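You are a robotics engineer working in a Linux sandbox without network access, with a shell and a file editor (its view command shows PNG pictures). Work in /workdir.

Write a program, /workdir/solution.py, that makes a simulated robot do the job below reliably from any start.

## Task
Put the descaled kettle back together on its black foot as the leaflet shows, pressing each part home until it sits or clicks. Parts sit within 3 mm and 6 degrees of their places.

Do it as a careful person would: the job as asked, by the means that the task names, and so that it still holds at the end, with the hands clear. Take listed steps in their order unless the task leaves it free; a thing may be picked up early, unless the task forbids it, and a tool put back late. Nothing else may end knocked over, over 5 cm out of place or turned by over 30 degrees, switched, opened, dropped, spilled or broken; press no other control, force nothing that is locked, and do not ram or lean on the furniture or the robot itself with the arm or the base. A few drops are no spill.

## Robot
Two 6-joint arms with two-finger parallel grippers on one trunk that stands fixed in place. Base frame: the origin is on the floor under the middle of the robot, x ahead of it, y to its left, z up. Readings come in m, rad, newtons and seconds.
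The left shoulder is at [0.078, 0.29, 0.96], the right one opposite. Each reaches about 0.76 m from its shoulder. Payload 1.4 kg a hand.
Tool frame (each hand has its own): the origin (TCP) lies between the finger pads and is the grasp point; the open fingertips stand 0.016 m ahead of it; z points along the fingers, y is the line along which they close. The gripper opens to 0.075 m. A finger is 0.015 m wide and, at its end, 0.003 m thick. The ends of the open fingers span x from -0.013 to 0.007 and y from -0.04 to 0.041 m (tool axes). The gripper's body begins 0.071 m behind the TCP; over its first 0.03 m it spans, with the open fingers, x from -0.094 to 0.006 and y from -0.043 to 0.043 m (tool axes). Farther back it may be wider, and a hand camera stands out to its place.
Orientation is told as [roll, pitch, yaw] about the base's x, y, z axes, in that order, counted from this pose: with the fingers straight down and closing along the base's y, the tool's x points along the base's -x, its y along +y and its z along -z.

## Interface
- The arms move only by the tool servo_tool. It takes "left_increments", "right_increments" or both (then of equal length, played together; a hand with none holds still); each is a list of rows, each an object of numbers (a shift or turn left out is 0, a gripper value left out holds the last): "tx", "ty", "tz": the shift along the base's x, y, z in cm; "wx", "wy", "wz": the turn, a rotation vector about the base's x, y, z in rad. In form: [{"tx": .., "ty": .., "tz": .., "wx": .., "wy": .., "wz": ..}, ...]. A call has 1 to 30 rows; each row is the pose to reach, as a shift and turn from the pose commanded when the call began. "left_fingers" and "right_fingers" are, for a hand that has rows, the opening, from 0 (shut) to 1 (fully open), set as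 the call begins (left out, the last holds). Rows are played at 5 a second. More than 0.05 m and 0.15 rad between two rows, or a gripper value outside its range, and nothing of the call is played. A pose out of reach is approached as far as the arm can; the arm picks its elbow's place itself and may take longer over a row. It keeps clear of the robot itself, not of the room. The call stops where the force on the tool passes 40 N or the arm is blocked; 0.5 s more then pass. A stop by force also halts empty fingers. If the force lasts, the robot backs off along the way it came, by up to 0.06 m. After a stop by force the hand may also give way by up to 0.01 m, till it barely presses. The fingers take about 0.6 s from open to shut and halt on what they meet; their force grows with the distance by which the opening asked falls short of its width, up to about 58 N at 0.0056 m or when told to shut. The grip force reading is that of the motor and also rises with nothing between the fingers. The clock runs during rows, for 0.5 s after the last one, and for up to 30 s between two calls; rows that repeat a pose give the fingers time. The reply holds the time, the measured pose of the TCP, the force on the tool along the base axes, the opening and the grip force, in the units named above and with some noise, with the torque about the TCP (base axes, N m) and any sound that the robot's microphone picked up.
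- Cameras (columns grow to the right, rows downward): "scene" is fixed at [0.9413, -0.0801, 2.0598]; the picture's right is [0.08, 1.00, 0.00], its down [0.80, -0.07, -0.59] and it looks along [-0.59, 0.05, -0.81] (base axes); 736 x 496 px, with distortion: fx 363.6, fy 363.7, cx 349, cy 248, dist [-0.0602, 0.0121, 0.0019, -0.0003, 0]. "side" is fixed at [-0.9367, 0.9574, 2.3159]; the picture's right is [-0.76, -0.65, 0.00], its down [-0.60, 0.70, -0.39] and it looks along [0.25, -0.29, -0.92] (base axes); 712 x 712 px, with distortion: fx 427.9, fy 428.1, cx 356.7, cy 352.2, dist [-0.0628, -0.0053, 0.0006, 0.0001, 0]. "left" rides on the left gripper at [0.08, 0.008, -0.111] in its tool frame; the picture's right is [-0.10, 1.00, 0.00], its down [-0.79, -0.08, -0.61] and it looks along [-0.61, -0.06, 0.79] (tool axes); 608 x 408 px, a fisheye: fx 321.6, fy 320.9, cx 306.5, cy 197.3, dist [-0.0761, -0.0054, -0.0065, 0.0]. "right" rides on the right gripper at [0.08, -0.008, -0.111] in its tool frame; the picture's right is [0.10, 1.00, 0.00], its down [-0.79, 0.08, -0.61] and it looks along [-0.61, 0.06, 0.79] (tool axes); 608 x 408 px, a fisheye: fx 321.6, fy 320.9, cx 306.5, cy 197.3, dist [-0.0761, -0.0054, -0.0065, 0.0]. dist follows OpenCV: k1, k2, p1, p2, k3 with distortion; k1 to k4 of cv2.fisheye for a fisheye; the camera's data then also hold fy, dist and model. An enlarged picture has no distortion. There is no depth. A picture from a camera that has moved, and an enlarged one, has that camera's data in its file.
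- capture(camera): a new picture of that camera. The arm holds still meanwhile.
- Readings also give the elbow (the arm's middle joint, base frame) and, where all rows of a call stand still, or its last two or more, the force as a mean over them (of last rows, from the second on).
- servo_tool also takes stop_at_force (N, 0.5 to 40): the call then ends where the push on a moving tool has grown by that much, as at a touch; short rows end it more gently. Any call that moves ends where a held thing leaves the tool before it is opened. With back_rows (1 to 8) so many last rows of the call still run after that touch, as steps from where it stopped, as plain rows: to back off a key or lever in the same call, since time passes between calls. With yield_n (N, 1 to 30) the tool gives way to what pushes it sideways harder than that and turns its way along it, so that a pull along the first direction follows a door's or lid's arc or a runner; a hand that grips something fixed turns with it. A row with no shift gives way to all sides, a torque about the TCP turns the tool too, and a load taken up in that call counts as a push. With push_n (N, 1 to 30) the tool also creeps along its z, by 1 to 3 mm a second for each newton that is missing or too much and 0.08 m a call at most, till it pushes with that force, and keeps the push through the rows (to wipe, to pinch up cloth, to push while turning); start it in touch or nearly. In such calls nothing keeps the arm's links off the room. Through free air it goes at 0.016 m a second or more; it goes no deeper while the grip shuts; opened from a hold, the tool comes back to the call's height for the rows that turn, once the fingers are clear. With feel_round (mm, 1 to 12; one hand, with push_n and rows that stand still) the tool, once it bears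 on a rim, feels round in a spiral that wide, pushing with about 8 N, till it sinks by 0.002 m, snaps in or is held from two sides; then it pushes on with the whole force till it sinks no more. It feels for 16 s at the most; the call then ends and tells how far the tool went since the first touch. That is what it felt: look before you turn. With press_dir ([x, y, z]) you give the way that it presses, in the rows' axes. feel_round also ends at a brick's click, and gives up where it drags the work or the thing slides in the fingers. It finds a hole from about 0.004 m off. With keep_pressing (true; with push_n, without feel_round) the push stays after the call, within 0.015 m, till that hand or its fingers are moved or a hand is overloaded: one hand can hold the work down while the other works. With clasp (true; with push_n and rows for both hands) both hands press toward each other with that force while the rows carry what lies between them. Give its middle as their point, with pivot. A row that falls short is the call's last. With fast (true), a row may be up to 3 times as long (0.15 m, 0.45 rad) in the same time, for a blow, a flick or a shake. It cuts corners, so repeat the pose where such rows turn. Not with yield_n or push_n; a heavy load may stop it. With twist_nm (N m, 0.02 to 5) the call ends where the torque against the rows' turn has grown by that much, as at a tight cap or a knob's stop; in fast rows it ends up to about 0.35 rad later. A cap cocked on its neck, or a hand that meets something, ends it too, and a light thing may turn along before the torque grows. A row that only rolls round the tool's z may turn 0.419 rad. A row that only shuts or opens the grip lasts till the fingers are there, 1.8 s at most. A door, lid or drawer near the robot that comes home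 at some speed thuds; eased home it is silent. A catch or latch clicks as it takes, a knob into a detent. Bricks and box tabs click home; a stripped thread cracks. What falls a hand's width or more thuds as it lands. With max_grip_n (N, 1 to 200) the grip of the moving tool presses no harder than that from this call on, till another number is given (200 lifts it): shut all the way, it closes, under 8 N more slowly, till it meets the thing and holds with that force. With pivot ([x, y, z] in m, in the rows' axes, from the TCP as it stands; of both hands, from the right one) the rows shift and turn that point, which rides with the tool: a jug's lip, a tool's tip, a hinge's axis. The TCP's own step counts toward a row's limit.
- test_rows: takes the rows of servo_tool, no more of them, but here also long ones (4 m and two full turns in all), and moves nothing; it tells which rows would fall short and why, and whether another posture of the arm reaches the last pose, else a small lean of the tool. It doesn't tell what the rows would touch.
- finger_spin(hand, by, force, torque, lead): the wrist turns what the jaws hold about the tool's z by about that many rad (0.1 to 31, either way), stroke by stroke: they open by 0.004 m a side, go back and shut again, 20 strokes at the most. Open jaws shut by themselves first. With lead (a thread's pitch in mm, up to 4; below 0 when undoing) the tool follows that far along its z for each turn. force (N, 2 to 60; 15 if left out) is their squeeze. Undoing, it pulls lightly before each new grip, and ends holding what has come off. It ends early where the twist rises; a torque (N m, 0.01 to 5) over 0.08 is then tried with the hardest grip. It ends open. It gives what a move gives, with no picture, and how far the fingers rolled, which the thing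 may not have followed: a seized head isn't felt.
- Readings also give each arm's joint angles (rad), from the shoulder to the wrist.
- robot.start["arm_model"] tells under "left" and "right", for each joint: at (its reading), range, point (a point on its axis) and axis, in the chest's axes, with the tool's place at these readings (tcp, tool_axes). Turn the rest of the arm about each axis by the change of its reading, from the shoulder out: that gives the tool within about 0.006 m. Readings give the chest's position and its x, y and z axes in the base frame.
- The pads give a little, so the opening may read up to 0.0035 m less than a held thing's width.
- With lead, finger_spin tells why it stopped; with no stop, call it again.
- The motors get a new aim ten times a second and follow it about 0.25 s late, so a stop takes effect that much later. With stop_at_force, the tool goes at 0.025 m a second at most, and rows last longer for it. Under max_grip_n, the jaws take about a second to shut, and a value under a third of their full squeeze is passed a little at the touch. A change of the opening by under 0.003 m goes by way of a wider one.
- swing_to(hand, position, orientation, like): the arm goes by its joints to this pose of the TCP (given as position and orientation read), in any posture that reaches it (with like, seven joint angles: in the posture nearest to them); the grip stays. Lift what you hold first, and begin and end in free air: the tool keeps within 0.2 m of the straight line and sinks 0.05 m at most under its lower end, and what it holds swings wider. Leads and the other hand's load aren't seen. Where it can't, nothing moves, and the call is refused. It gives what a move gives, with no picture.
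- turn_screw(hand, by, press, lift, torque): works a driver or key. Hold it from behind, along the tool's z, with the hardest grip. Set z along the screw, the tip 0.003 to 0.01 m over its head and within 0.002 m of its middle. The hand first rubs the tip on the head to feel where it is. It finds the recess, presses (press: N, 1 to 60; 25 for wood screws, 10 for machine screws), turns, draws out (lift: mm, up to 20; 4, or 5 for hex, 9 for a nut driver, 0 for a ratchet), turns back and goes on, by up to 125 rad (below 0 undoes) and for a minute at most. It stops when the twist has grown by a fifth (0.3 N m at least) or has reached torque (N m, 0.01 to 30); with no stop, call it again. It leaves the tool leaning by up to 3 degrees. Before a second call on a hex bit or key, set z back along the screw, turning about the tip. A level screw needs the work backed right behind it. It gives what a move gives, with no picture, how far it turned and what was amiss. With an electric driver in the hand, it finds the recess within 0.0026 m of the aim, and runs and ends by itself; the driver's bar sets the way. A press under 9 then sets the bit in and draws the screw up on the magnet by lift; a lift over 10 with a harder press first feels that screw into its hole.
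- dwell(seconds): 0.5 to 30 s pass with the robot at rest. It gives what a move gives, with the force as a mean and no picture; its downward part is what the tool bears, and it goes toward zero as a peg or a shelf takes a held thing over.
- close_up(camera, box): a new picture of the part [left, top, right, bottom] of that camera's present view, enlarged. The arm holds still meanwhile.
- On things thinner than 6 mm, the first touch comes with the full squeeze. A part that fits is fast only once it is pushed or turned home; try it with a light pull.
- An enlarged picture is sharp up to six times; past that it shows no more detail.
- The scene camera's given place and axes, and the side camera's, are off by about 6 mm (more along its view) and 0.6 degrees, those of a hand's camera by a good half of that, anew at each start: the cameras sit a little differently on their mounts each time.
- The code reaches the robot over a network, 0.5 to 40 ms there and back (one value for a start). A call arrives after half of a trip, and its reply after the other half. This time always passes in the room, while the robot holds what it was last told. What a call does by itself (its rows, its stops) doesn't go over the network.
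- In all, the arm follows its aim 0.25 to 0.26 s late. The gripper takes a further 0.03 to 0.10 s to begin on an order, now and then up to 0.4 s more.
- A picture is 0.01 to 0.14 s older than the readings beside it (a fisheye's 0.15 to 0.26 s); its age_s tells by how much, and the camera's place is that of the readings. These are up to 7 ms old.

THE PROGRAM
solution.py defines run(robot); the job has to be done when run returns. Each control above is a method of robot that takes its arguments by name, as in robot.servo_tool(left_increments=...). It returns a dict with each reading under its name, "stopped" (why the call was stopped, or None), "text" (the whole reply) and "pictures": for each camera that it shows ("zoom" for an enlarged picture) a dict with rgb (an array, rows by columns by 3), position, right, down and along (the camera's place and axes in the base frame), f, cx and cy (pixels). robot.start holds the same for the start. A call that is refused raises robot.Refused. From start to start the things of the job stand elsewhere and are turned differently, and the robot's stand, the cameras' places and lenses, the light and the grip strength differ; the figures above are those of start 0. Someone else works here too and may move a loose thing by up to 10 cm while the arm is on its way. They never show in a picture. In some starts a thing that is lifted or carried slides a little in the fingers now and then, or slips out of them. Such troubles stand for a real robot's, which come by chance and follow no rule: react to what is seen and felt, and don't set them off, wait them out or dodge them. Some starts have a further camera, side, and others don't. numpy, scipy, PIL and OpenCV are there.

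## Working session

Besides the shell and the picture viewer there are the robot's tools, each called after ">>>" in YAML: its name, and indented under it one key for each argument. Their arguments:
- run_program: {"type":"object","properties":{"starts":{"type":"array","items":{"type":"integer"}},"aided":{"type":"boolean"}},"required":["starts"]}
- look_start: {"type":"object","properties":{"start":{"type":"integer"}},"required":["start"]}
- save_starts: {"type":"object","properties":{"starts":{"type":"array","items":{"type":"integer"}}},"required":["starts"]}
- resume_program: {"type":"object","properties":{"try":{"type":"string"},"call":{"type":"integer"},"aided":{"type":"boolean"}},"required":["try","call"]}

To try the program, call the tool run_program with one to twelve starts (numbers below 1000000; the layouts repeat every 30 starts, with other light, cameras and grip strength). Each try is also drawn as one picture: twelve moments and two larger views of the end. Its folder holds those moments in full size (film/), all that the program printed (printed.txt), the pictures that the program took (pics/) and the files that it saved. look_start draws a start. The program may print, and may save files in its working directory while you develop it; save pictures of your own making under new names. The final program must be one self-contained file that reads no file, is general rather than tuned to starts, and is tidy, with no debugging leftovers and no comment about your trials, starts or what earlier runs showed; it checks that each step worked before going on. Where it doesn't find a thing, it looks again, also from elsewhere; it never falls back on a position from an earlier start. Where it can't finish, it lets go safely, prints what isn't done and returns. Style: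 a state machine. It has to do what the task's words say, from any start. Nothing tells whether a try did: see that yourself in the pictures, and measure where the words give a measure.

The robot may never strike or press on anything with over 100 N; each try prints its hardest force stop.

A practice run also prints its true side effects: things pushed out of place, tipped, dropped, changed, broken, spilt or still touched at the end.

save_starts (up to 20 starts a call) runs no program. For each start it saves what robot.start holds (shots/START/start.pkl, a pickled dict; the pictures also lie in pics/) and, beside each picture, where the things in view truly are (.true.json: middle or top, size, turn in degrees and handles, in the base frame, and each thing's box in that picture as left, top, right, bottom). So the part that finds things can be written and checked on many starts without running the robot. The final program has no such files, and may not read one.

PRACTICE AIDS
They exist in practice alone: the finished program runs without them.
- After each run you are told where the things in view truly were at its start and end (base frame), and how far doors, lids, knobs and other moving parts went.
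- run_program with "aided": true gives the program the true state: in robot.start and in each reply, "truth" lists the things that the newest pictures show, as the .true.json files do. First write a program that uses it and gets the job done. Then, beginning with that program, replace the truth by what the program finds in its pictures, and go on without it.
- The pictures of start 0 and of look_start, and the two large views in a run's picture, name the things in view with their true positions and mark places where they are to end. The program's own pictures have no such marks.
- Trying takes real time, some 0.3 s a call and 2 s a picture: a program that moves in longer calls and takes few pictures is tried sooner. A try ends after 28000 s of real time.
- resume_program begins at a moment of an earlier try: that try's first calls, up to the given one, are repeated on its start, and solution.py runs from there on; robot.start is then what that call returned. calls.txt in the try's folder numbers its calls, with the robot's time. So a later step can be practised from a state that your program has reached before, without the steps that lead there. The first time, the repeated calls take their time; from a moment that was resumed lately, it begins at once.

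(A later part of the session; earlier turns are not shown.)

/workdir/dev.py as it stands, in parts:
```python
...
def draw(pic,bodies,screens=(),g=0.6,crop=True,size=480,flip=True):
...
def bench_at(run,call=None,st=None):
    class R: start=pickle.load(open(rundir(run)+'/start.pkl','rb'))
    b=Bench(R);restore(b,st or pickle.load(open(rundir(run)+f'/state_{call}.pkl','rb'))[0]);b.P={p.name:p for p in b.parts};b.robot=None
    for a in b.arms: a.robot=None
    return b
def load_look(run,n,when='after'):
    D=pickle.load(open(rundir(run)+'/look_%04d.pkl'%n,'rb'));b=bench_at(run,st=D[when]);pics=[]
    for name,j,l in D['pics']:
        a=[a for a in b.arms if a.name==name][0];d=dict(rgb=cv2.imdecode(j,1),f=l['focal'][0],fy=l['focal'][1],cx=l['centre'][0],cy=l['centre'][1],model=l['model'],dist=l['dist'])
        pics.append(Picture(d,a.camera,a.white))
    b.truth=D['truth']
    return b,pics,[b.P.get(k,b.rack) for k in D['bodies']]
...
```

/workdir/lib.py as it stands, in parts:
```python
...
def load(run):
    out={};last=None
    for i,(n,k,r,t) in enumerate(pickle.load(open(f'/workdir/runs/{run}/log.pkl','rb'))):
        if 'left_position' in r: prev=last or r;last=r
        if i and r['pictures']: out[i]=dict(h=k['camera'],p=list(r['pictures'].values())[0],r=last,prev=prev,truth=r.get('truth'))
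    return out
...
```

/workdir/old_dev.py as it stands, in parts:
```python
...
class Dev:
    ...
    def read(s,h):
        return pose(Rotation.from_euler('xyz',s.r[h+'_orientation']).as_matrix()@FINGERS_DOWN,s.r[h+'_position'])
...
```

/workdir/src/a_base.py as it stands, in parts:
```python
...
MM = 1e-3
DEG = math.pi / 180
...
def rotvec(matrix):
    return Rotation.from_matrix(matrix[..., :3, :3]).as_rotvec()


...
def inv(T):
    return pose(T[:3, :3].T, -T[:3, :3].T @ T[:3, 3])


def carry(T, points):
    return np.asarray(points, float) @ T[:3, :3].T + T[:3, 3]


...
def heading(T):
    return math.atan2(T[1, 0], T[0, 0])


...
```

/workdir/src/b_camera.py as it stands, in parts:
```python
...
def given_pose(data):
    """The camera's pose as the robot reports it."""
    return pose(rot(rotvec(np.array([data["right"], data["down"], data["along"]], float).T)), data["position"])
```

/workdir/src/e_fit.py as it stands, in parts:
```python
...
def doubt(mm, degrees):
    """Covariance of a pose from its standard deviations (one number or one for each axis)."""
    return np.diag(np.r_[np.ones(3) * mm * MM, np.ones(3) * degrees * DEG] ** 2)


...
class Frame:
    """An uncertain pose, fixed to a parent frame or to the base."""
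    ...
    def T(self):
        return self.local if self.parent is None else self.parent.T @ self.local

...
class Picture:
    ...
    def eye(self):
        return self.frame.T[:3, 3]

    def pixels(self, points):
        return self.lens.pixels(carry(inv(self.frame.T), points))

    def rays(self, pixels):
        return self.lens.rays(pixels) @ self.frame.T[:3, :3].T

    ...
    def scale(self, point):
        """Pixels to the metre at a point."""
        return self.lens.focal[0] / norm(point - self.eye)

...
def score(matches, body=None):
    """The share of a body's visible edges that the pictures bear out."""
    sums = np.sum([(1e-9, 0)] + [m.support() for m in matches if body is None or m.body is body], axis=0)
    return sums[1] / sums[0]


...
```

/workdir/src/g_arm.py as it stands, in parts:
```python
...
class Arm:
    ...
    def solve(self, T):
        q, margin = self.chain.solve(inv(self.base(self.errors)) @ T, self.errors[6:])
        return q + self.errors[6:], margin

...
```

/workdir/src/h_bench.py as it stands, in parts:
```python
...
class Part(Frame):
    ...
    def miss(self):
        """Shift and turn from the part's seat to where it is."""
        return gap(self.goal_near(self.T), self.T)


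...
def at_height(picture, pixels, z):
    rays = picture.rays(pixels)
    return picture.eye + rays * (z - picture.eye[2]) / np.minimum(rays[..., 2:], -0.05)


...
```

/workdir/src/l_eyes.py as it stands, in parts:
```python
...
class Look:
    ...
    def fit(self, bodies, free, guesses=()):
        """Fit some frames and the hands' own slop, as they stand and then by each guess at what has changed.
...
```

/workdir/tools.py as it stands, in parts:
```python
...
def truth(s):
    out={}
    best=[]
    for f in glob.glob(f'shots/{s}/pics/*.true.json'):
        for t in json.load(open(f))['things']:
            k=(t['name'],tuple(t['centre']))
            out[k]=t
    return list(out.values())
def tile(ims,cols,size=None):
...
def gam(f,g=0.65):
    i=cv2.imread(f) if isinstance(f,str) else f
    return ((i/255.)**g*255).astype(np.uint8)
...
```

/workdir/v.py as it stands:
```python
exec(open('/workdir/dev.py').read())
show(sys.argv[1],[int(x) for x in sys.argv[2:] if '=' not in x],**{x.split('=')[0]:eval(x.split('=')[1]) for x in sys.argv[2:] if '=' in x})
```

>>> resume_program:
  try: "012_start0"
  call: 198

```text
start 0: the program crashed; ended at 560 s after 145 calls; force stops 0; side effects: none; picture: runs/016_start0/film.png
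truly, at the start (base frame, m): kettle foot middle [0.555, -0.026, 0.765], turned 176.0 degrees; control block middle [0.483, -0.515, 0.747], turned -151.0 degrees; heating plate middle [0.398, -0.021, 0.753], turned -92.0 degrees; seal ring middle [0.426, 0.431, 0.756], turned -108.0 degrees; limescale filter middle [0.4, -0.543, 0.744], turned 139.0 degrees; steam pipe middle [0.538, -0.215, 0.783], turned -90.0 degrees; water gauge middle [0.518, -0.275, 0.796], turned -90.0 degrees; thermostat middle [0.342, -0.428, 0.749], turned 129.0 degrees; thermostat middle [0.532, -0.415, 0.757], turned 121.0 degrees; steel jug middle [0.467, 0.225, 0.81], turned 32.0 degrees; kettle handle middle [0.357, -0.234, 0.761], turned -138.0 degrees; switch block middle [0.472, -0.249, 0.758], turned -153.0 degrees; pilot lens middle [0.586, -0.173, 0.749], turned 149.0 degrees; rocker cap middle [0.568, -0.458, 0.748], turned -52.0 degrees; dished lid middle [0.613, -0.326, 0.763], turned -177.0 degrees; lid knob middle [0.524, -0.129, 0.75], turned -39.0 degrees
truly, at the end (base frame, m): kettle foot middle [0.393, -0.005, 0.765], turned 76.0 degrees; control block middle [0.388, -0.026, 0.759], turned -104.0 degrees; heating plate middle [0.388, -0.026, 0.79], turned -124.0 degrees; seal ring middle [0.388, -0.025, 0.789], turned -153.0 degrees; limescale filter middle [0.4, -0.543, 0.744], turned 139.0 degrees; steam pipe middle [0.538, -0.215, 0.783], turned -90.0 degrees; water gauge middle [0.518, -0.275, 0.796], turned -90.0 degrees; thermostat middle [0.375, -0.022, 0.767], turned 59.0 degrees; steel jug middle [0.473, 0.222, 0.81], turned 36.0 degrees; kettle handle middle [0.357, -0.234, 0.761], turned -138.0 degrees; switch block middle [0.472, -0.249, 0.758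], turned -153.0 degrees; pilot lens middle [0.586, -0.173, 0.749], turned 149.0 degrees; rocker cap middle [0.568, -0.458, 0.748], turned -52.0 degrees; dished lid middle [0.613, -0.326, 0.763], turned -177.0 degrees; lid knob middle [0.524, -0.129, 0.75], turned -39.0 degrees; teakettle parts board middle [0.51, 0.282, 0.744], turned -93.0 degrees
 -0.1] MISS [0.2 -0.0 0.7] [0.3 -0.6 -0.0] slop [0.2 1.3 -1.2] [5.4 -0.6 2.3] F 1.4
  look 291 0.86 0.56 free d [-0.3 0.2 -0.4] [0.2 0.3 -0.3] MISS [-0.1 -0.3 0.4] [0.1 -0.4 -0.0] slop [0.2 0.8 -0.0] [4.3 -0.3 2.8] F -1.1
== heating plate  call 292  t 461 cpu 18
seal ring l1.4[2/7 10/4] pinch [49.  0. 14.] pad [ 0.  0. 11.] drop 0 call 292
  look 296 0.96 free d [-0.9 -0.1 -0.0] [0.0 0.2 2.0] slop [-0.1 -0.3 -0.1] F 1.8
  look 299 0.94 free d [-0.0 0.1 0.0] [0.1 -0.0 0.0] slop [0.2 -0.1 0.0] F 1.0
  grip 4.5 force 36
  look 303 0.93 held d [-2.2 -0.3 -0.7] [1.5 0.5 -1.7] slop [0.0 -0.0 0.0] F -2.9
  look 309 0.89 0.50 held d [-0.0 0.2 0.4] [-0.7 0.2 0.1] MISS [0.4 0.4 18.7] [0.7 0.6 -0.0] slop [0.0 0.1 0.2] [0.4 -0.6 -0.4] F 1.5
  look 316 0.88 0.47 held d [0.0 0.1 0.0] [-0.2 0.1 0.1] MISS [-0.2 0.0 10.4] [0.2 0.1 -0.0] slop [0.4 0.3 -0.4] [0.5 -0.6 -0.2] F -0.5
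0 1  look 319 0.94 0.51 held d [0.1 0.1 -0.1] [-0.0 0.0 0.0] MISS [0.2 0.8 1.4] [0.2 -0.1 -0.0] slop [0.1 -0.1 -1.0] [0.5 0.1 0.3] F 3.5
0 3  look 322 0.93 0.52 held d [0.0 0.0 -0.0] [-0.0 0.0 0.0] MISS [-0.1 0.6 1.4] [0.1 0.0 -0.0] slop [-0.2 -0.2 -1.3] [0.3 0.3 0.5] F 6.7
0 8  look 325 0.93 0.51 held d [0.0 0.0 0.0] [-0.0 0.0 -0.0] MISS [-0.1 0.6 1.3] [0.1 0.1 -0.0] slop [-0.4 -0.8 -2.0] [0.2 0.2 0.7] F 13.4
0 0  look 328 0.94 0.52 held d [-0.0 0.0 -0.0] [-0.0 -0.0 0.0] MISS [0.1 0.8 1.4] [0.1 0.1 -0.0] slop [-0.3 0.3 -0.7] [0.2 0.2 0.5] F 4.1
  look 332 0.94 0.51 free d [0.0 0.0 -0.8] [-0.1 -0.5 1.7] MISS [0.1 0.8 0.6] [0.6 -0.1 -0.0] slop [0.6 -0.1 -0.1] [0.3 -0.5 0.5] F -2.3
== seal ring  call 334  t 542 cpu 28
jug l0.4[10/7 10/4] pinch [ 39.74  39.74 116.  ] pad [-2.  0.  2.] drop 0 call 334
  look 336 0.67 free d [-0.5 0.3 0.0] [0.0 0.0 -0.1] slop [-0.2 -0.1 0.1] F 1.9
  look 339 0.69 free d [-0.0 -0.1 0.0] [-0.0 -0.0 -0.3] slop [0.1 0.2 0.2] F 2.1
  grip 3.5 force 36
Traceback (most recent call last):
  File "solution.py", line 2384, in run
    fitit(b,P['jug'],((0,1),(0,3),(0,8),(0,0)))
    ~~~~~^^^^^^^^^^^^^^^^^^^^^^^^^^^^^^^^^^^^^^
  File "solution.py", line 2375, in fitit
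    h=Handling(b,p,m);h.take();h.bring();h.line_up()
                      ~~~~~~^^
  File "solution.py", line 2240, in take
    raise Lost(part)
<run_path>.Lost: the jug is not where it was thought to be
```

```bash
cd /workdir && head -58 runs/016_start0/printed.txt | cut -c1-190; python3 v.py 016 291 332 339 cols=3 size=440
```

```text
second thermostat r1.4[4/7 0/4] pinch [ 0.   0.  15.5] pad [ 0.  0. 11.] drop 0 call 198
   [199] 
    move r 123456 [-0.5 -2.2 0.2] 0.5 Fz 0.7 [ 2 -3  4 -6 -4  4] [ 4 14  6  3  5  6]
  look 201 0.83 free d [-2.1 -1.3 -0.2] [-2.0 -2.3 -0.3] slop [0.8 0.4 -1.0] F 0.7
    move r 123456 [0.3 0.9 -1.9] 0.5 Fz -0.8 [ 1 -6  6 -8 -3  0] [ 4 15  6  3  5  5]
    move r 123456 [0.3 0.3 1.6] 0.1 Fz 1.5 [  1  -6   7 -10  -2   1] [ 4 15  6  3  5  5]
  look 204 0.85 free d [-0.2 0.1 -0.2] [-0.0 -0.5 -0.0] slop [-0.0 0.6 -0.7] F 1.5
    move r 345    [1.2 -0.4 1.4] 0.2 Fz 0.0 [  1  -6   9 -10  -2   1] [ 4 15  6  3  5  5]
    move r 34     [-0.2 -0.0 -0.6] 0.0 Fz 0.0 [  1  -6   8 -10  -2   1] [ 4 15  6  3  5  5]
  grip 17.8 force 33
    move r 12346  [-0.9 0.4 -3.2] 0.1 Fz -2.6 [ 1 -5  4 -2 -2  1] [ 4 15  7  3  5  5]
  look 210 0.70 held d [-0.9 0.2 -0.5] [-0.1 -0.2 0.0] slop [0.0 0.0 -0.0] F -2.6
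    move r 123456 [-0.4 -0.1 1.4] 0.2 Fz 1.8 [ 0 -3  3 -3 -4  1] [ 4 16  7  3  5  5]
    move l 123456 [-0.3 1.4 -2.3] 0.7 Fz 1.9 [-1 -3 -1  0 -9 -3] [ 4 14  6  3  5  6]
  look 215 0.80 0.86 0.54 held d [0.5 -0.0 -1.2] [-0.1 -0.2 -0.0] MISS [-1.6 -0.1 23.0] [-0.8 -0.2 -0.0] slop [-0.0 -0.3 -0.5] [1.0 -0.1 0.4] F 1.8
    move r 123456 [0.2 0.4 1.3] 0.2 Fz 1.6 [ 0 -3  5 -6 -2  1] [ 4 15  7  3  5  5]
    move r 345    [-0.1 0.1 0.5] 0.1 Fz 0.2 [ 0 -3  5 -6 -1  1] [ 4 15  7  3  5  5]
  look 219 0.82 0.85 0.55 held d [0.1 0.0 -0.1] [-0.0 0.0 -0.0] MISS [0.1 0.6 12.6] [0.2 0.2 0.0] slop [-0.1 0.3 -0.7] [0.9 -0.6 1.1] F 0.2
    move r 456    [-1.8 -1.0 -0.8] 0.4 Fz -0.3 [ 0 -3  5 -7  0  1] [ 4 15  7  3  5  5]
    move r 45     [0.0 0.1 0.1] 0.2 Fz -0.5 [ 0 -3  5 -6  0  1] [ 4 15  7  3  5  5]
  look 223 0.83 0.85 0.54 held d [0.0 0.0 -0.1] [-0.0 -0.0 -0.0] MISS [0.1 -0.3 11.3] [0.1 0.1 0.0] slop [-0.4 0.2 -0.4] [0.9 -0.8 0.9] F -0.5
0 3    move r 123456 [-1.1 -1.3 1.2] 0.2 Fz 7.3 [ 0 -3  5 -6  0  1] [ 4 15  7  3  5  5]
  look 226 0.75 0.77 0.53 held d [0.0 -0.0 0.1] [-0.1 0.2 -0.0] MISS [-0.5 -0.2 3.0] [-0.3 -0.6 -0.0] slop [-0.2 1.0 -2.3] [0.9 -0.7 -0.8] F 7.3
0 10    move r 123456 [-0.7 -1.0 1.1] 0.4 Fz 13.6 [ 0 -3  5 -6  0  1] [ 4 15  7  3  5  5]
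  look 229 0.77 0.77 0.53 held d [0.0 0.0 -0.0] [-0.1 0.2 -0.0] MISS [-0.6 -0.1 2.9] [0.3 0.1 0.0] slop [-0.0 1.2 -4.1] [0.5 -0.7 -0.6] F 13.6
0 20    move r 123456 [-2.4 0.0 0.3] 0.7 Fz 24.9 [ 0 -3  5 -6  0  1] [ 4 15  7  3  5  5]
  look 232 0.77 0.78 0.55 held d [-0.1 0.0 -0.0] [0.0 -0.2 0.0] MISS [-0.6 -0.2 2.8] [0.4 0.6 0.0] slop [-1.5 1.9 -6.5] [0.5 -1.5 -0.1] F 24.9
0 0    move r 123456 [1.5 1.2 7.5] 0.9 Fz 4.9 [ 0 -3  5 -6  0  1] [ 4 15  7  3  5  5]
  look 235 0.70 0.77 0.55 held d [-0.1 -0.1 0.1] [0.2 -0.4 -0.0] MISS [-0.5 -0.3 2.8] [0.9 0.4 0.0] slop [-1.4 -0.2 -1.8] [0.7 -1.4 0.3] F 4.9
    move r 12346  [-0.3 -0.5 -2.3] 0.2 Fz -3.0 [ 1 -5  4 -4  0  1] [ 4 16  7  3  5  5]
  look 239 0.84 0.86 0.58 free d [0.8 -0.4 -1.3] [-0.1 0.8 0.0] MISS [0.1 0.4 1.5] [0.0 0.4 0.0] slop [-1.0 0.1 0.3] [0.8 -1.3 0.6] F -3.0
    move l 123456 [0.4 -0.8 1.8] 1.0 Fz -2.5 [ 0  2 -1  3 -6 -2] [ 4 12  6  3  5  6]
== second thermostat  call 240  t 372 cpu 10
heating plate l0.5[20/7 20/4] pinch [ 0.  0. 18.] pad [-1.  0.  7.] drop 0 call 240
  look 244 0.80 free d [-0.2 0.8 -0.0] [0.1 0.1 0.0] slop [-0.1 -0.3 -0.1] F 1.1
  look 248 0.75 free d [-0.0 0.0 -0.0] [-0.1 -0.0 0.0] slop [-0.1 -0.1 -0.0] F 1.0
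  grip 17.3 force 34
  look 258 0.67 held d [-0.1 0.1 0.1] [-0.1 0.0 0.0] slop [-0.0 -0.0 -0.0] F -2.9
   [261] right hand out of reach, approached as far as the arm can: row 26 (row 26: the arm would meet the robot's body; short by 0.01 m and 0.0 rad)
  look 263 0.76 0.45 held d [-0.1 -0.0 0.1] [0.2 -0.1 -0.1] MISS [-1.7 0.7 26.3] [-0.6 -0.0 -0.0] slop [0.4 -0.1 -2.2] [0.5 -0.6 -0.0] F 0.4
  look 267 0.72 0.49 held d [-0.0 -0.0 0.1] [0.0 0.1 -0.0] MISS [0.5 -0.3 13.2] [0.6 -0.4 -0.0] slop [-0.3 0.6 -1.5] [2.2 -1.2 -0.4] F -1.7
  look 275 0.72 0.49 held d [-0.0 0.0 0.0] [0.0 0.1 0.0] MISS [0.1 0.1 13.1] [0.4 0.1 0.0] slop [-0.2 0.6 -1.2] [2.7 -1.1 -0.2] F -0.9
0 3  look 278 0.83 0.53 held d [-0.1 0.0 0.3] [-0.3 -0.3 -0.4] MISS [-0.3 0.3 0.7] [0.5 -0.4 -0.0] slop [-0.8 0.9 -1.1] [4.5 -1.7 1.1] F 5.0
0 10  look 281 0.82 0.53 held d [-0.0 -0.0 0.0] [-0.2 -0.1 -0.1] MISS [-0.1 0.1 0.6] [0.4 -0.5 -0.0] slop [-1.4 1.0 -2.4] [4.7 -1.0 1.5] F 13.1
0 20  look 284 0.83 0.52 held d [-0.2 -0.0 0.1] [-0.1 -0.3 -0.1] MISS [-0.0 0.0 0.6] [0.4 -0.5 -0.0] slop [-3.0 1.2 -3.7] [4.9 -0.4 1.7] F 26.1
0 0  look 287 0.82 0.51 held d [-0.1 0.0 0.0] [-0.2 -0.1 -0.1] MISS [0.2 -0.0 0.7] [0.3 -0.6 -0.0] slop [0.2 1.3 -1.2] [5.4 -0.6 2.3] F 1.4
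  look 291 0.86 0.56 free d [-0.3 0.2 -0.4] [0.2 0.3 -0.3] MISS [-0.1 -0.3 0.4] [0.1 -0.4 -0.0] slop [0.2 0.8 -0.0] [4.3 -0.3 2.8] F -1.1
== heating plate  call 292  t 461 cpu 18
seal ring l1.4[2/7 10/4] pinch [49.  0. 14.] pad [ 0.  0. 11.] drop 0 call 292
  look 296 0.96 free d [-0.9 -0.1 -0.0] [0.0 0.2 2.0] slop [-0.1 -0.3 -0.1] F 1.8
  look 299 0.94 free d [-0.0 0.1 0.0] [0.1 -0.0 0.0] slop [0.2 -0.1 0.0] F 1.0
  grip 4.5 force 36
  look 303 0.93 held d [-2.2 -0.3 -0.7] [1.5 0.5 -1.7] slop [0.0 -0.0 0.0] F -2.9
  look 309 0.89 0.50 held d [-0.0 0.2 0.4] [-0.7 0.2 0.1] MISS [0.4 0.4 18.7] [0.7 0.6 -0.0] slop [0.0 0.1 0.2] [0.4 -0.6 -0.4] F 1.5
  look 316 0.88 0.47 held d [0.0 0.1 0.0] [-0.2 0.1 0.1] MISS [-0.2 0.0 10.4] [0.2 0.1 -0.0] slop [0.4 0.3 -0.4] [0.5 -0.6 -0.2] F -0.5
0 1  look 319 0.94 0.51 held d [0.1 0.1 -0.1] [-0.0 0.0 0.0] MISS [0.2 0.8 1.4] [0.2 -0.1 -0.0] slop [0.1 -0.1 -1.0] [0.5 0.1 0.3] F 3.5
0 3  look 322 0.93 0.52 held d [0.0 0.0 -0.0] [-0.0 0.0 0.0] MISS [-0.1 0.6 1.4] [0.1 0.0 -0.0] slop [-0.2 -0.2 -1.3] [0.3 0.3 0.5] F 6.7
0 8  look 325 0.93 0.51 held d [0.0 0.0 0.0] [-0.0 0.0 -0.0] MISS [-0.1 0.6 1.3] [0.1 0.1 -0.0] slop [-0.4 -0.8 -2.0] [0.2 0.2 0.7] F 13.4
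```

View /tmp/a.png

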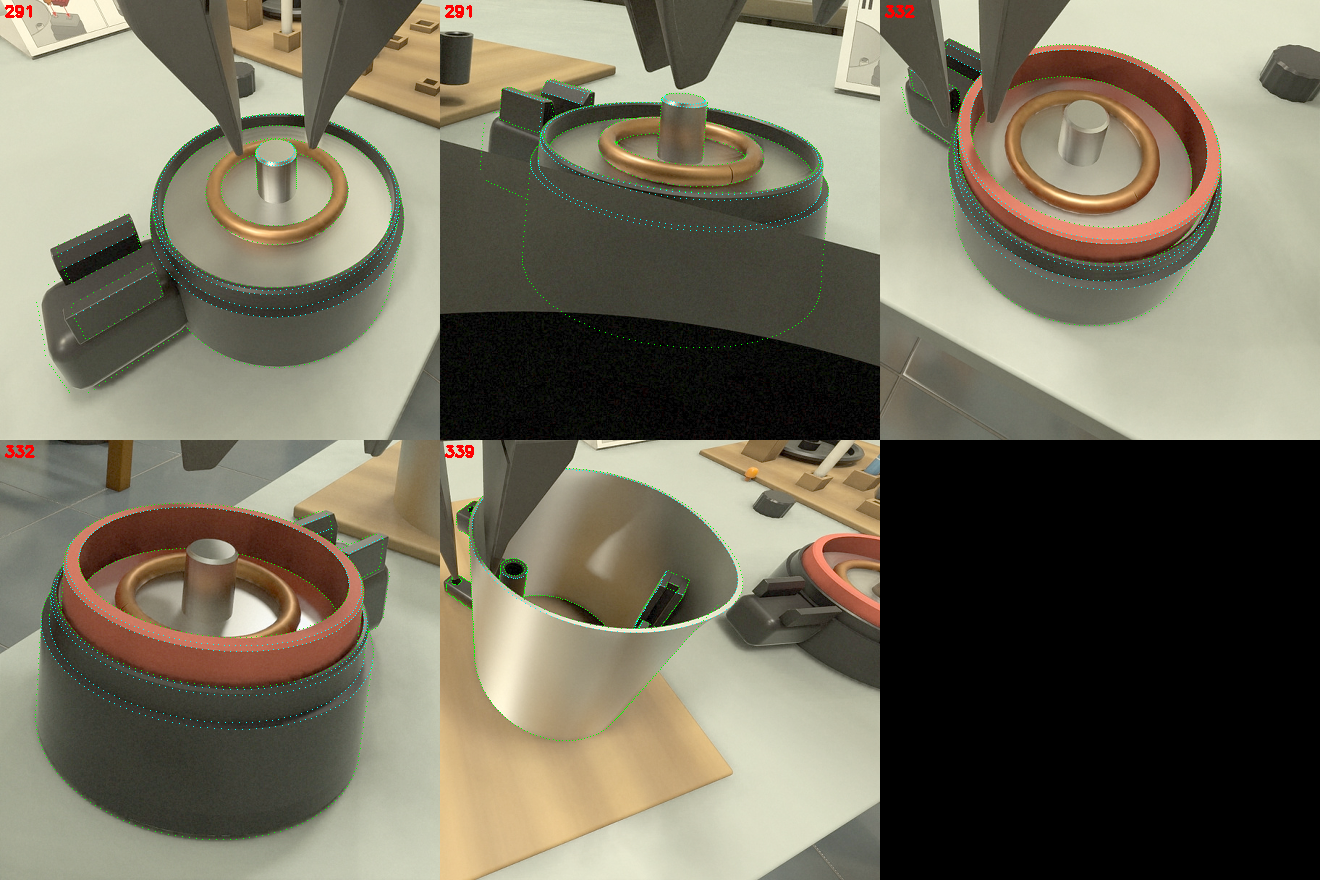

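```bash
cd /workdir && python3 v.py 016 232 239 cols=4 size=380; cat > /tmp/p.py <<'E'
exec(open('/workdir/dev.py').read())
b=bench_at('016',334)
for B in b.boards: print(B.T[:3,3]*1000,heading(B.T)/DEG)
for t in truth(0): print(t['name'],t['centre'],t.get('size'),{k:v for k,v in t.items() if k not in('name','centre','size','box')})
# stand plate
st=pickle.load(open('shots/0/start.pkl','rb'))
d=st['pictures']['scene'];p=Picture(d,Frame(given_pose(d)),np.ones(3))
for z in (.8,.85,.9,.93): print(z,at_height(p,np.array([(240,283),(457,264),(448,220),(243,237)],float),z)[:,:2].ravel())
im=cv2.imread('/tmp/a.png');s=gam(st['pictures']['side']['rgb'][:,:,::-1]);c=gam(st['pictures']['scene']['rgb'][:,:,::-1])
cv2.imwrite('/tmp/a.png',np.vstack([im,tile([s[0:420,100:560],c[40:360,160:520]],2,(760,640))]))
E
python3 /tmp/p.py
```

```text
[ 516.89 -319.61  740.  ] -0.06156316947409581
[515.06 279.42 740.  ] -3.0989676573742573
kettle foot [0.555, -0.026, 0.765] [0.158, 0.115, 0.05] {'yaw': 176.0, 'tilt': 0, 'foot_top_z': [0.74, 0.79]}
control block [0.483, -0.515, 0.747] [0.03, 0.078, 0.014] {'yaw': -151.0, 'tilt': 0, 'foot_top_z': [0.74, 0.754]}
heating plate [0.398, -0.021, 0.753] [0.103, 0.103, 0.026] {'yaw': -92.0, 'tilt': 0, 'foot_top_z': [0.74, 0.766]}
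seal ring [0.426, 0.431, 0.756] [0.103, 0.103, 0.018] {'yaw': -108.0, 'tilt': 8, 'foot_top_z': [0.738, 0.773]}
limescale filter [0.4, -0.543, 0.744] [0.02, 0.034, 0.05] {'yaw': 139.0, 'tilt': 67, 'foot_top_z': [0.725, 0.763]}
steam pipe [0.538, -0.215, 0.783] [0.011, 0.011, 0.07] {'yaw': -90.0, 'tilt': 0, 'foot_top_z': [0.748, 0.818]}
water gauge [0.518, -0.275, 0.796] [0.013, 0.013, 0.096] {'yaw': -90.0, 'tilt': 0, 'foot_top_z': [0.748, 0.844]}
thermostat [0.342, -0.428, 0.749] [0.019, 0.019, 0.018] {'yaw': 129.0, 'tilt': 0, 'foot_top_z': [0.74, 0.758]}
thermostat [0.532, -0.415, 0.757] [0.019, 0.019, 0.018] {'yaw': 121.0, 'tilt': 0, 'foot_top_z': [0.748, 0.766]}
steel jug [0.467, 0.225, 0.81] [0.163, 0.138, 0.125] {'yaw': 32.0, 'tilt': 0, 'foot_top_z': [0.748, 0.873]}
kettle handle [0.357, -0.234, 0.761] [0.046, 0.028, 0.119] {'yaw': -138.0, 'tilt': 95, 'foot_top_z': [0.739, 0.782]}
switch block [0.472, -0.249, 0.758] [0.042, 0.024, 0.021] {'yaw': -153.0, 'tilt': 0, 'foot_top_z': [0.748, 0.769]}
pilot lens [0.586, -0.173, 0.749] [0.012, 0.012, 0.019] {'yaw': 149.0, 'tilt': 0, 'foot_top_z': [0.74, 0.758]}
rocker cap [0.568, -0.458, 0.748] [0.022, 0.019, 0.017] {'yaw': -52.0, 'tilt': 0, 'foot_top_z': [0.74, 0.757]}
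dished lid [0.613, -0.326, 0.763] [0.119, 0.119, 0.03] {'yaw': -177.0, 'tilt': 0, 'foot_top_z': [0.748, 0.778]}
lid knob [0.524, -0.129, 0.75] [0.032, 0.032, 0.021] {'yaw': -39.0, 'tilt': 0, 'foot_top_z': [0.74, 0.761]}
0.8 [ 0.16 -0.46  0.14  0.44 -0.11  0.46 -0.08 -0.47]
0.85 [ 0.19 -0.44  0.17  0.42 -0.06  0.44 -0.04 -0.45]
0.9 [ 0.22 -0.43  0.2   0.4  -0.02  0.42 -0.   -0.44]
0.93 [ 0.24 -0.42  0.22  0.39  0.    0.4   0.02 -0.43]
```

View /tmp/a.png

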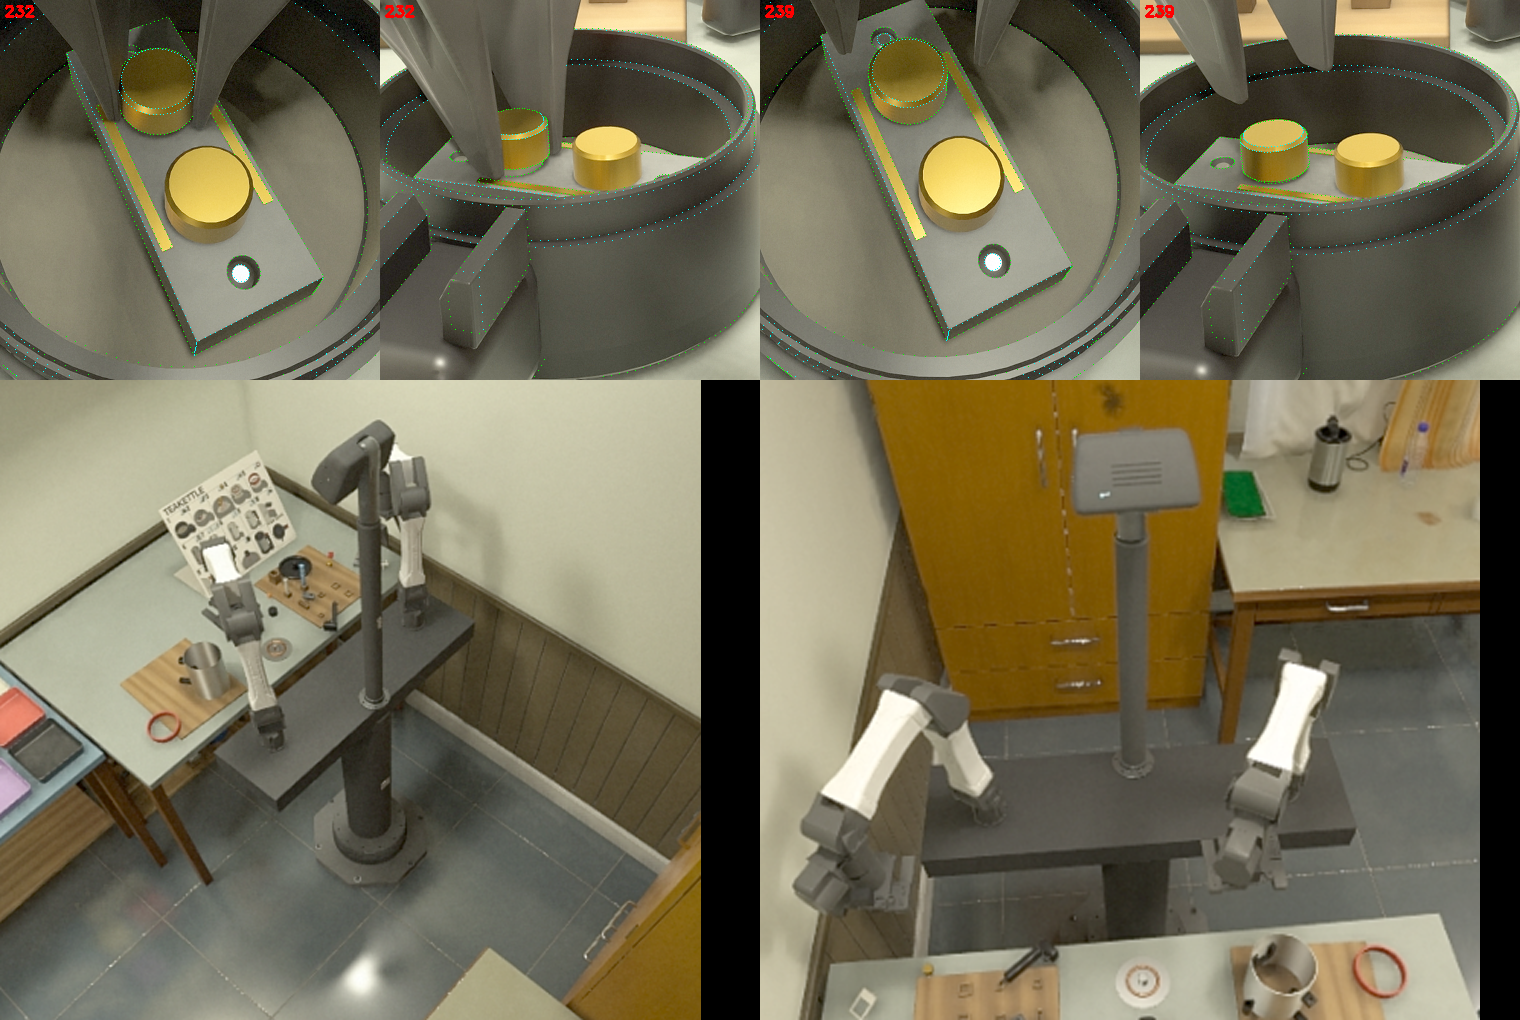

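```bash
cd /workdir && cat > /tmp/p.py <<'E'
exec(open('/workdir/dev.py').read())
ims=[]
for n in (226,232,239):
    b,pics,B=load_look('016',n);ts=[b.P['first thermostat'],b.P['second thermostat']]
    for t in ts: t.covariance=doubt(3,3)
    fit(pics,ts+B[1:],b.screens,ts+[a.tool for a in b.arms],(2,1.5,1,.6))
    print(n,[(t.miss()[0]/MM,t.miss()[1]/DEG) for t in ts], 'tip',carry(inv(b.P['control block'].T)@b.arms[1].tool.T,(0,0,.016))/MM)
    if n>226:
      for p in pics:
        u=p.pixels(ts[1].middle).astype(int);r=int(.022*p.scale(ts[1].middle));ims.append(gam(p.levels[0][max(0,u[1]-r):u[1]+r,u[0]-r:u[0]+r,::-1])[::-1,::-1])
cv2.imwrite('/tmp/a.png',tile(ims,4,(380,380)))
# slab
for s in (0,3,5,6):
  st=pickle.load(open(f'shots/{s}/start.pkl','rb'))
  print(st['chest position'],np.array(st['arm_model']['left']['point'])[:2],list(st['pictures']))
st=pickle.load(open('shots/0/start.pkl','rb'))
P=[Picture(d,Frame(given_pose(d)),np.ones(3)) for d in (st['pictures']['scene'],st['pictures']['side'])]
def tri(a,c):
    A=np.zeros((3,3));r=np.zeros(3)
    for p,u in zip(P,((160+(a[0]-760)/2,40+(a[1]-380)/2),(100+c[0]*420/640,(c[1]-380)*420/640))):
        d=p.rays(np.array(u));M=np.eye(3)-np.outer(d,d);A+=M;r+=M@p.eye
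    return np.linalg.solve(A,r)*1000
print(tri((923,860),(428,590)),tri((1357,826),(213,745)),tri((1327,738),(278,797)),tri((930,766),(475,622)),tri((1133,768),(374,700)),tri((1130,515),(371,470)))
E
python3 /tmp/p.py
```

```text
226 [(array([-0.12,  0.11,  0.23]), array([-0.4 ,  0.06, -0.  ])), (array([-0.49, -0.14,  2.97]), array([-0.16, -0.68, -0.  ]))] tip [ -0.37 -13.51  15.37]
232 [(array([ 0.01, -0.12,  0.04]), array([-0.07,  0.25,  0.  ])), (array([-0.55, -0.41,  2.63]), array([0.53, 0.58, 0.  ]))] tip [ -0.55 -13.55  15.08]
239 [(array([ 0.08, -0.13, -0.01]), array([-0.29,  0.22, -0.  ])), (array([0.05, 0.34, 1.49]), array([-0.12,  0.51,  0.  ]))] tip [ -1.02 -13.14  41.04]
[-0.0, 0.0001, 0.9601] [[ 0.06  0.3  -0.04]
 [ 0.08  0.29  0.  ]] ['scene', 'right', 'left', 'side']
[-0.0001, 0.0001, 0.9602] [[ 0.06  0.3  -0.04]
 [ 0.07  0.29  0.  ]] ['scene', 'right', 'left', 'side']
[-0.0001, -0.0001, 0.9599] [[ 0.06  0.3  -0.04]
 [ 0.07  0.29  0.  ]] ['scene', 'right', 'left', 'side']
[-0.0001, -0.0003, 0.96] [[ 0.06  0.3  -0.04]
 [ 0.07  0.29  0.  ]] ['scene', 'right', 'left', 'side']
[ 142.46 -459.05  811.04] [171.63 424.09 859.8 ] [-75.47 423.31 844.18] [ -73.1  -445.86  831.38] [-39.19  -7.9  823.46] [ -12.02  -27.32 1467.65]
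```

View /tmp/a.png

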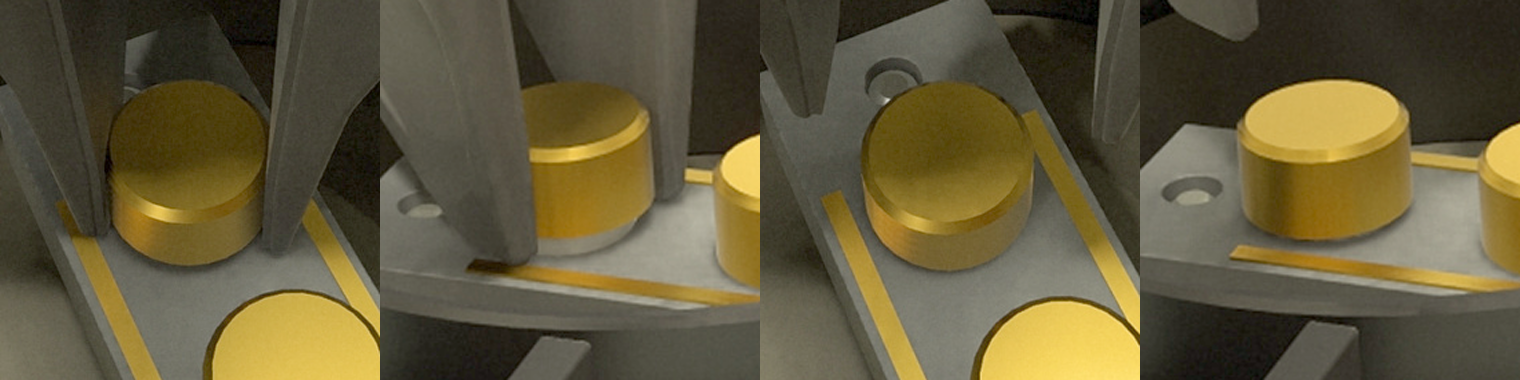

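```bash
cd /workdir && cat > /tmp/p.py <<'E'
exec(open('/workdir/dev.py').read())
ims=[]
for n in (215,223,239,267,291,309,316,319):
    b,pics,B=load_look('016',n);w=[a for a in b.arms if a.camera is pics[0].frame][0]
    for t in B: t.covariance=doubt(1,1)
    H=Frame(np.eye(4),w.tool,doubt(2,1))
    for f in w.fingers: f.parent=H
    m,C=fit(pics,B+w.fingers,b.screens,B+[a.tool for a in b.arms]+[H],(2.5,2,1.5,1,.6))
    print(n,w.name,H.local[:3,3]/MM,rotvec(H.local)/DEG,np.sqrt(np.diag(C))[-6:-3]/MM,['%.2f'%score([x]) for x in m if x.body in w.fingers])
    if n in (223,239,267):
        ims.append(draw(pics[1],w.fingers,b.screens,size=500))
cv2.imwrite('/tmp/a.png',tile(ims,3,(500,500)))
E
python3 /tmp/p.py
```

```text
215 right [0.02 0.04 0.43] [0.18 0.04 0.41] [0.11 0.04 0.15] ['0.75', '0.90', '0.79', '0.91']
223 right [0.09 0.05 0.3 ] [0.1  0.06 0.27] [0.11 0.04 0.16] ['0.71', '0.88', '0.61', '0.87']
239 right [0.05 0.1  0.4 ] [0.14 0.03 0.5 ] [0.12 0.06 0.15] ['0.79', '0.78', '0.82', '0.89']
267 left [-0.3  -0.1   0.72] [-0.04 -0.01 -0.87] [0.1  0.09 0.16] ['0.92', '0.80', '0.98', '0.84']
291 left [-0.25  0.09  0.72] [ 0.1  -0.01  0.3 ] [0.1  0.07 0.15] ['0.76', '0.92', '1.00', '0.90']
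309 left [-0.22 -0.02  0.69] [0.08 0.23 0.45] [0.15 0.08 0.18] ['0.63', '0.90', '1.00']
316 left [-0.61 -0.07  0.89] [ 0.11 -0.07  0.39] [0.15 0.08 0.19] ['0.62', '0.89', '0.99']
319 left [-0.96 -0.08  1.28] [ 0.05 -0.17  0.4 ] [0.14 0.08 0.18] ['0.58', '0.88', '0.99']
```

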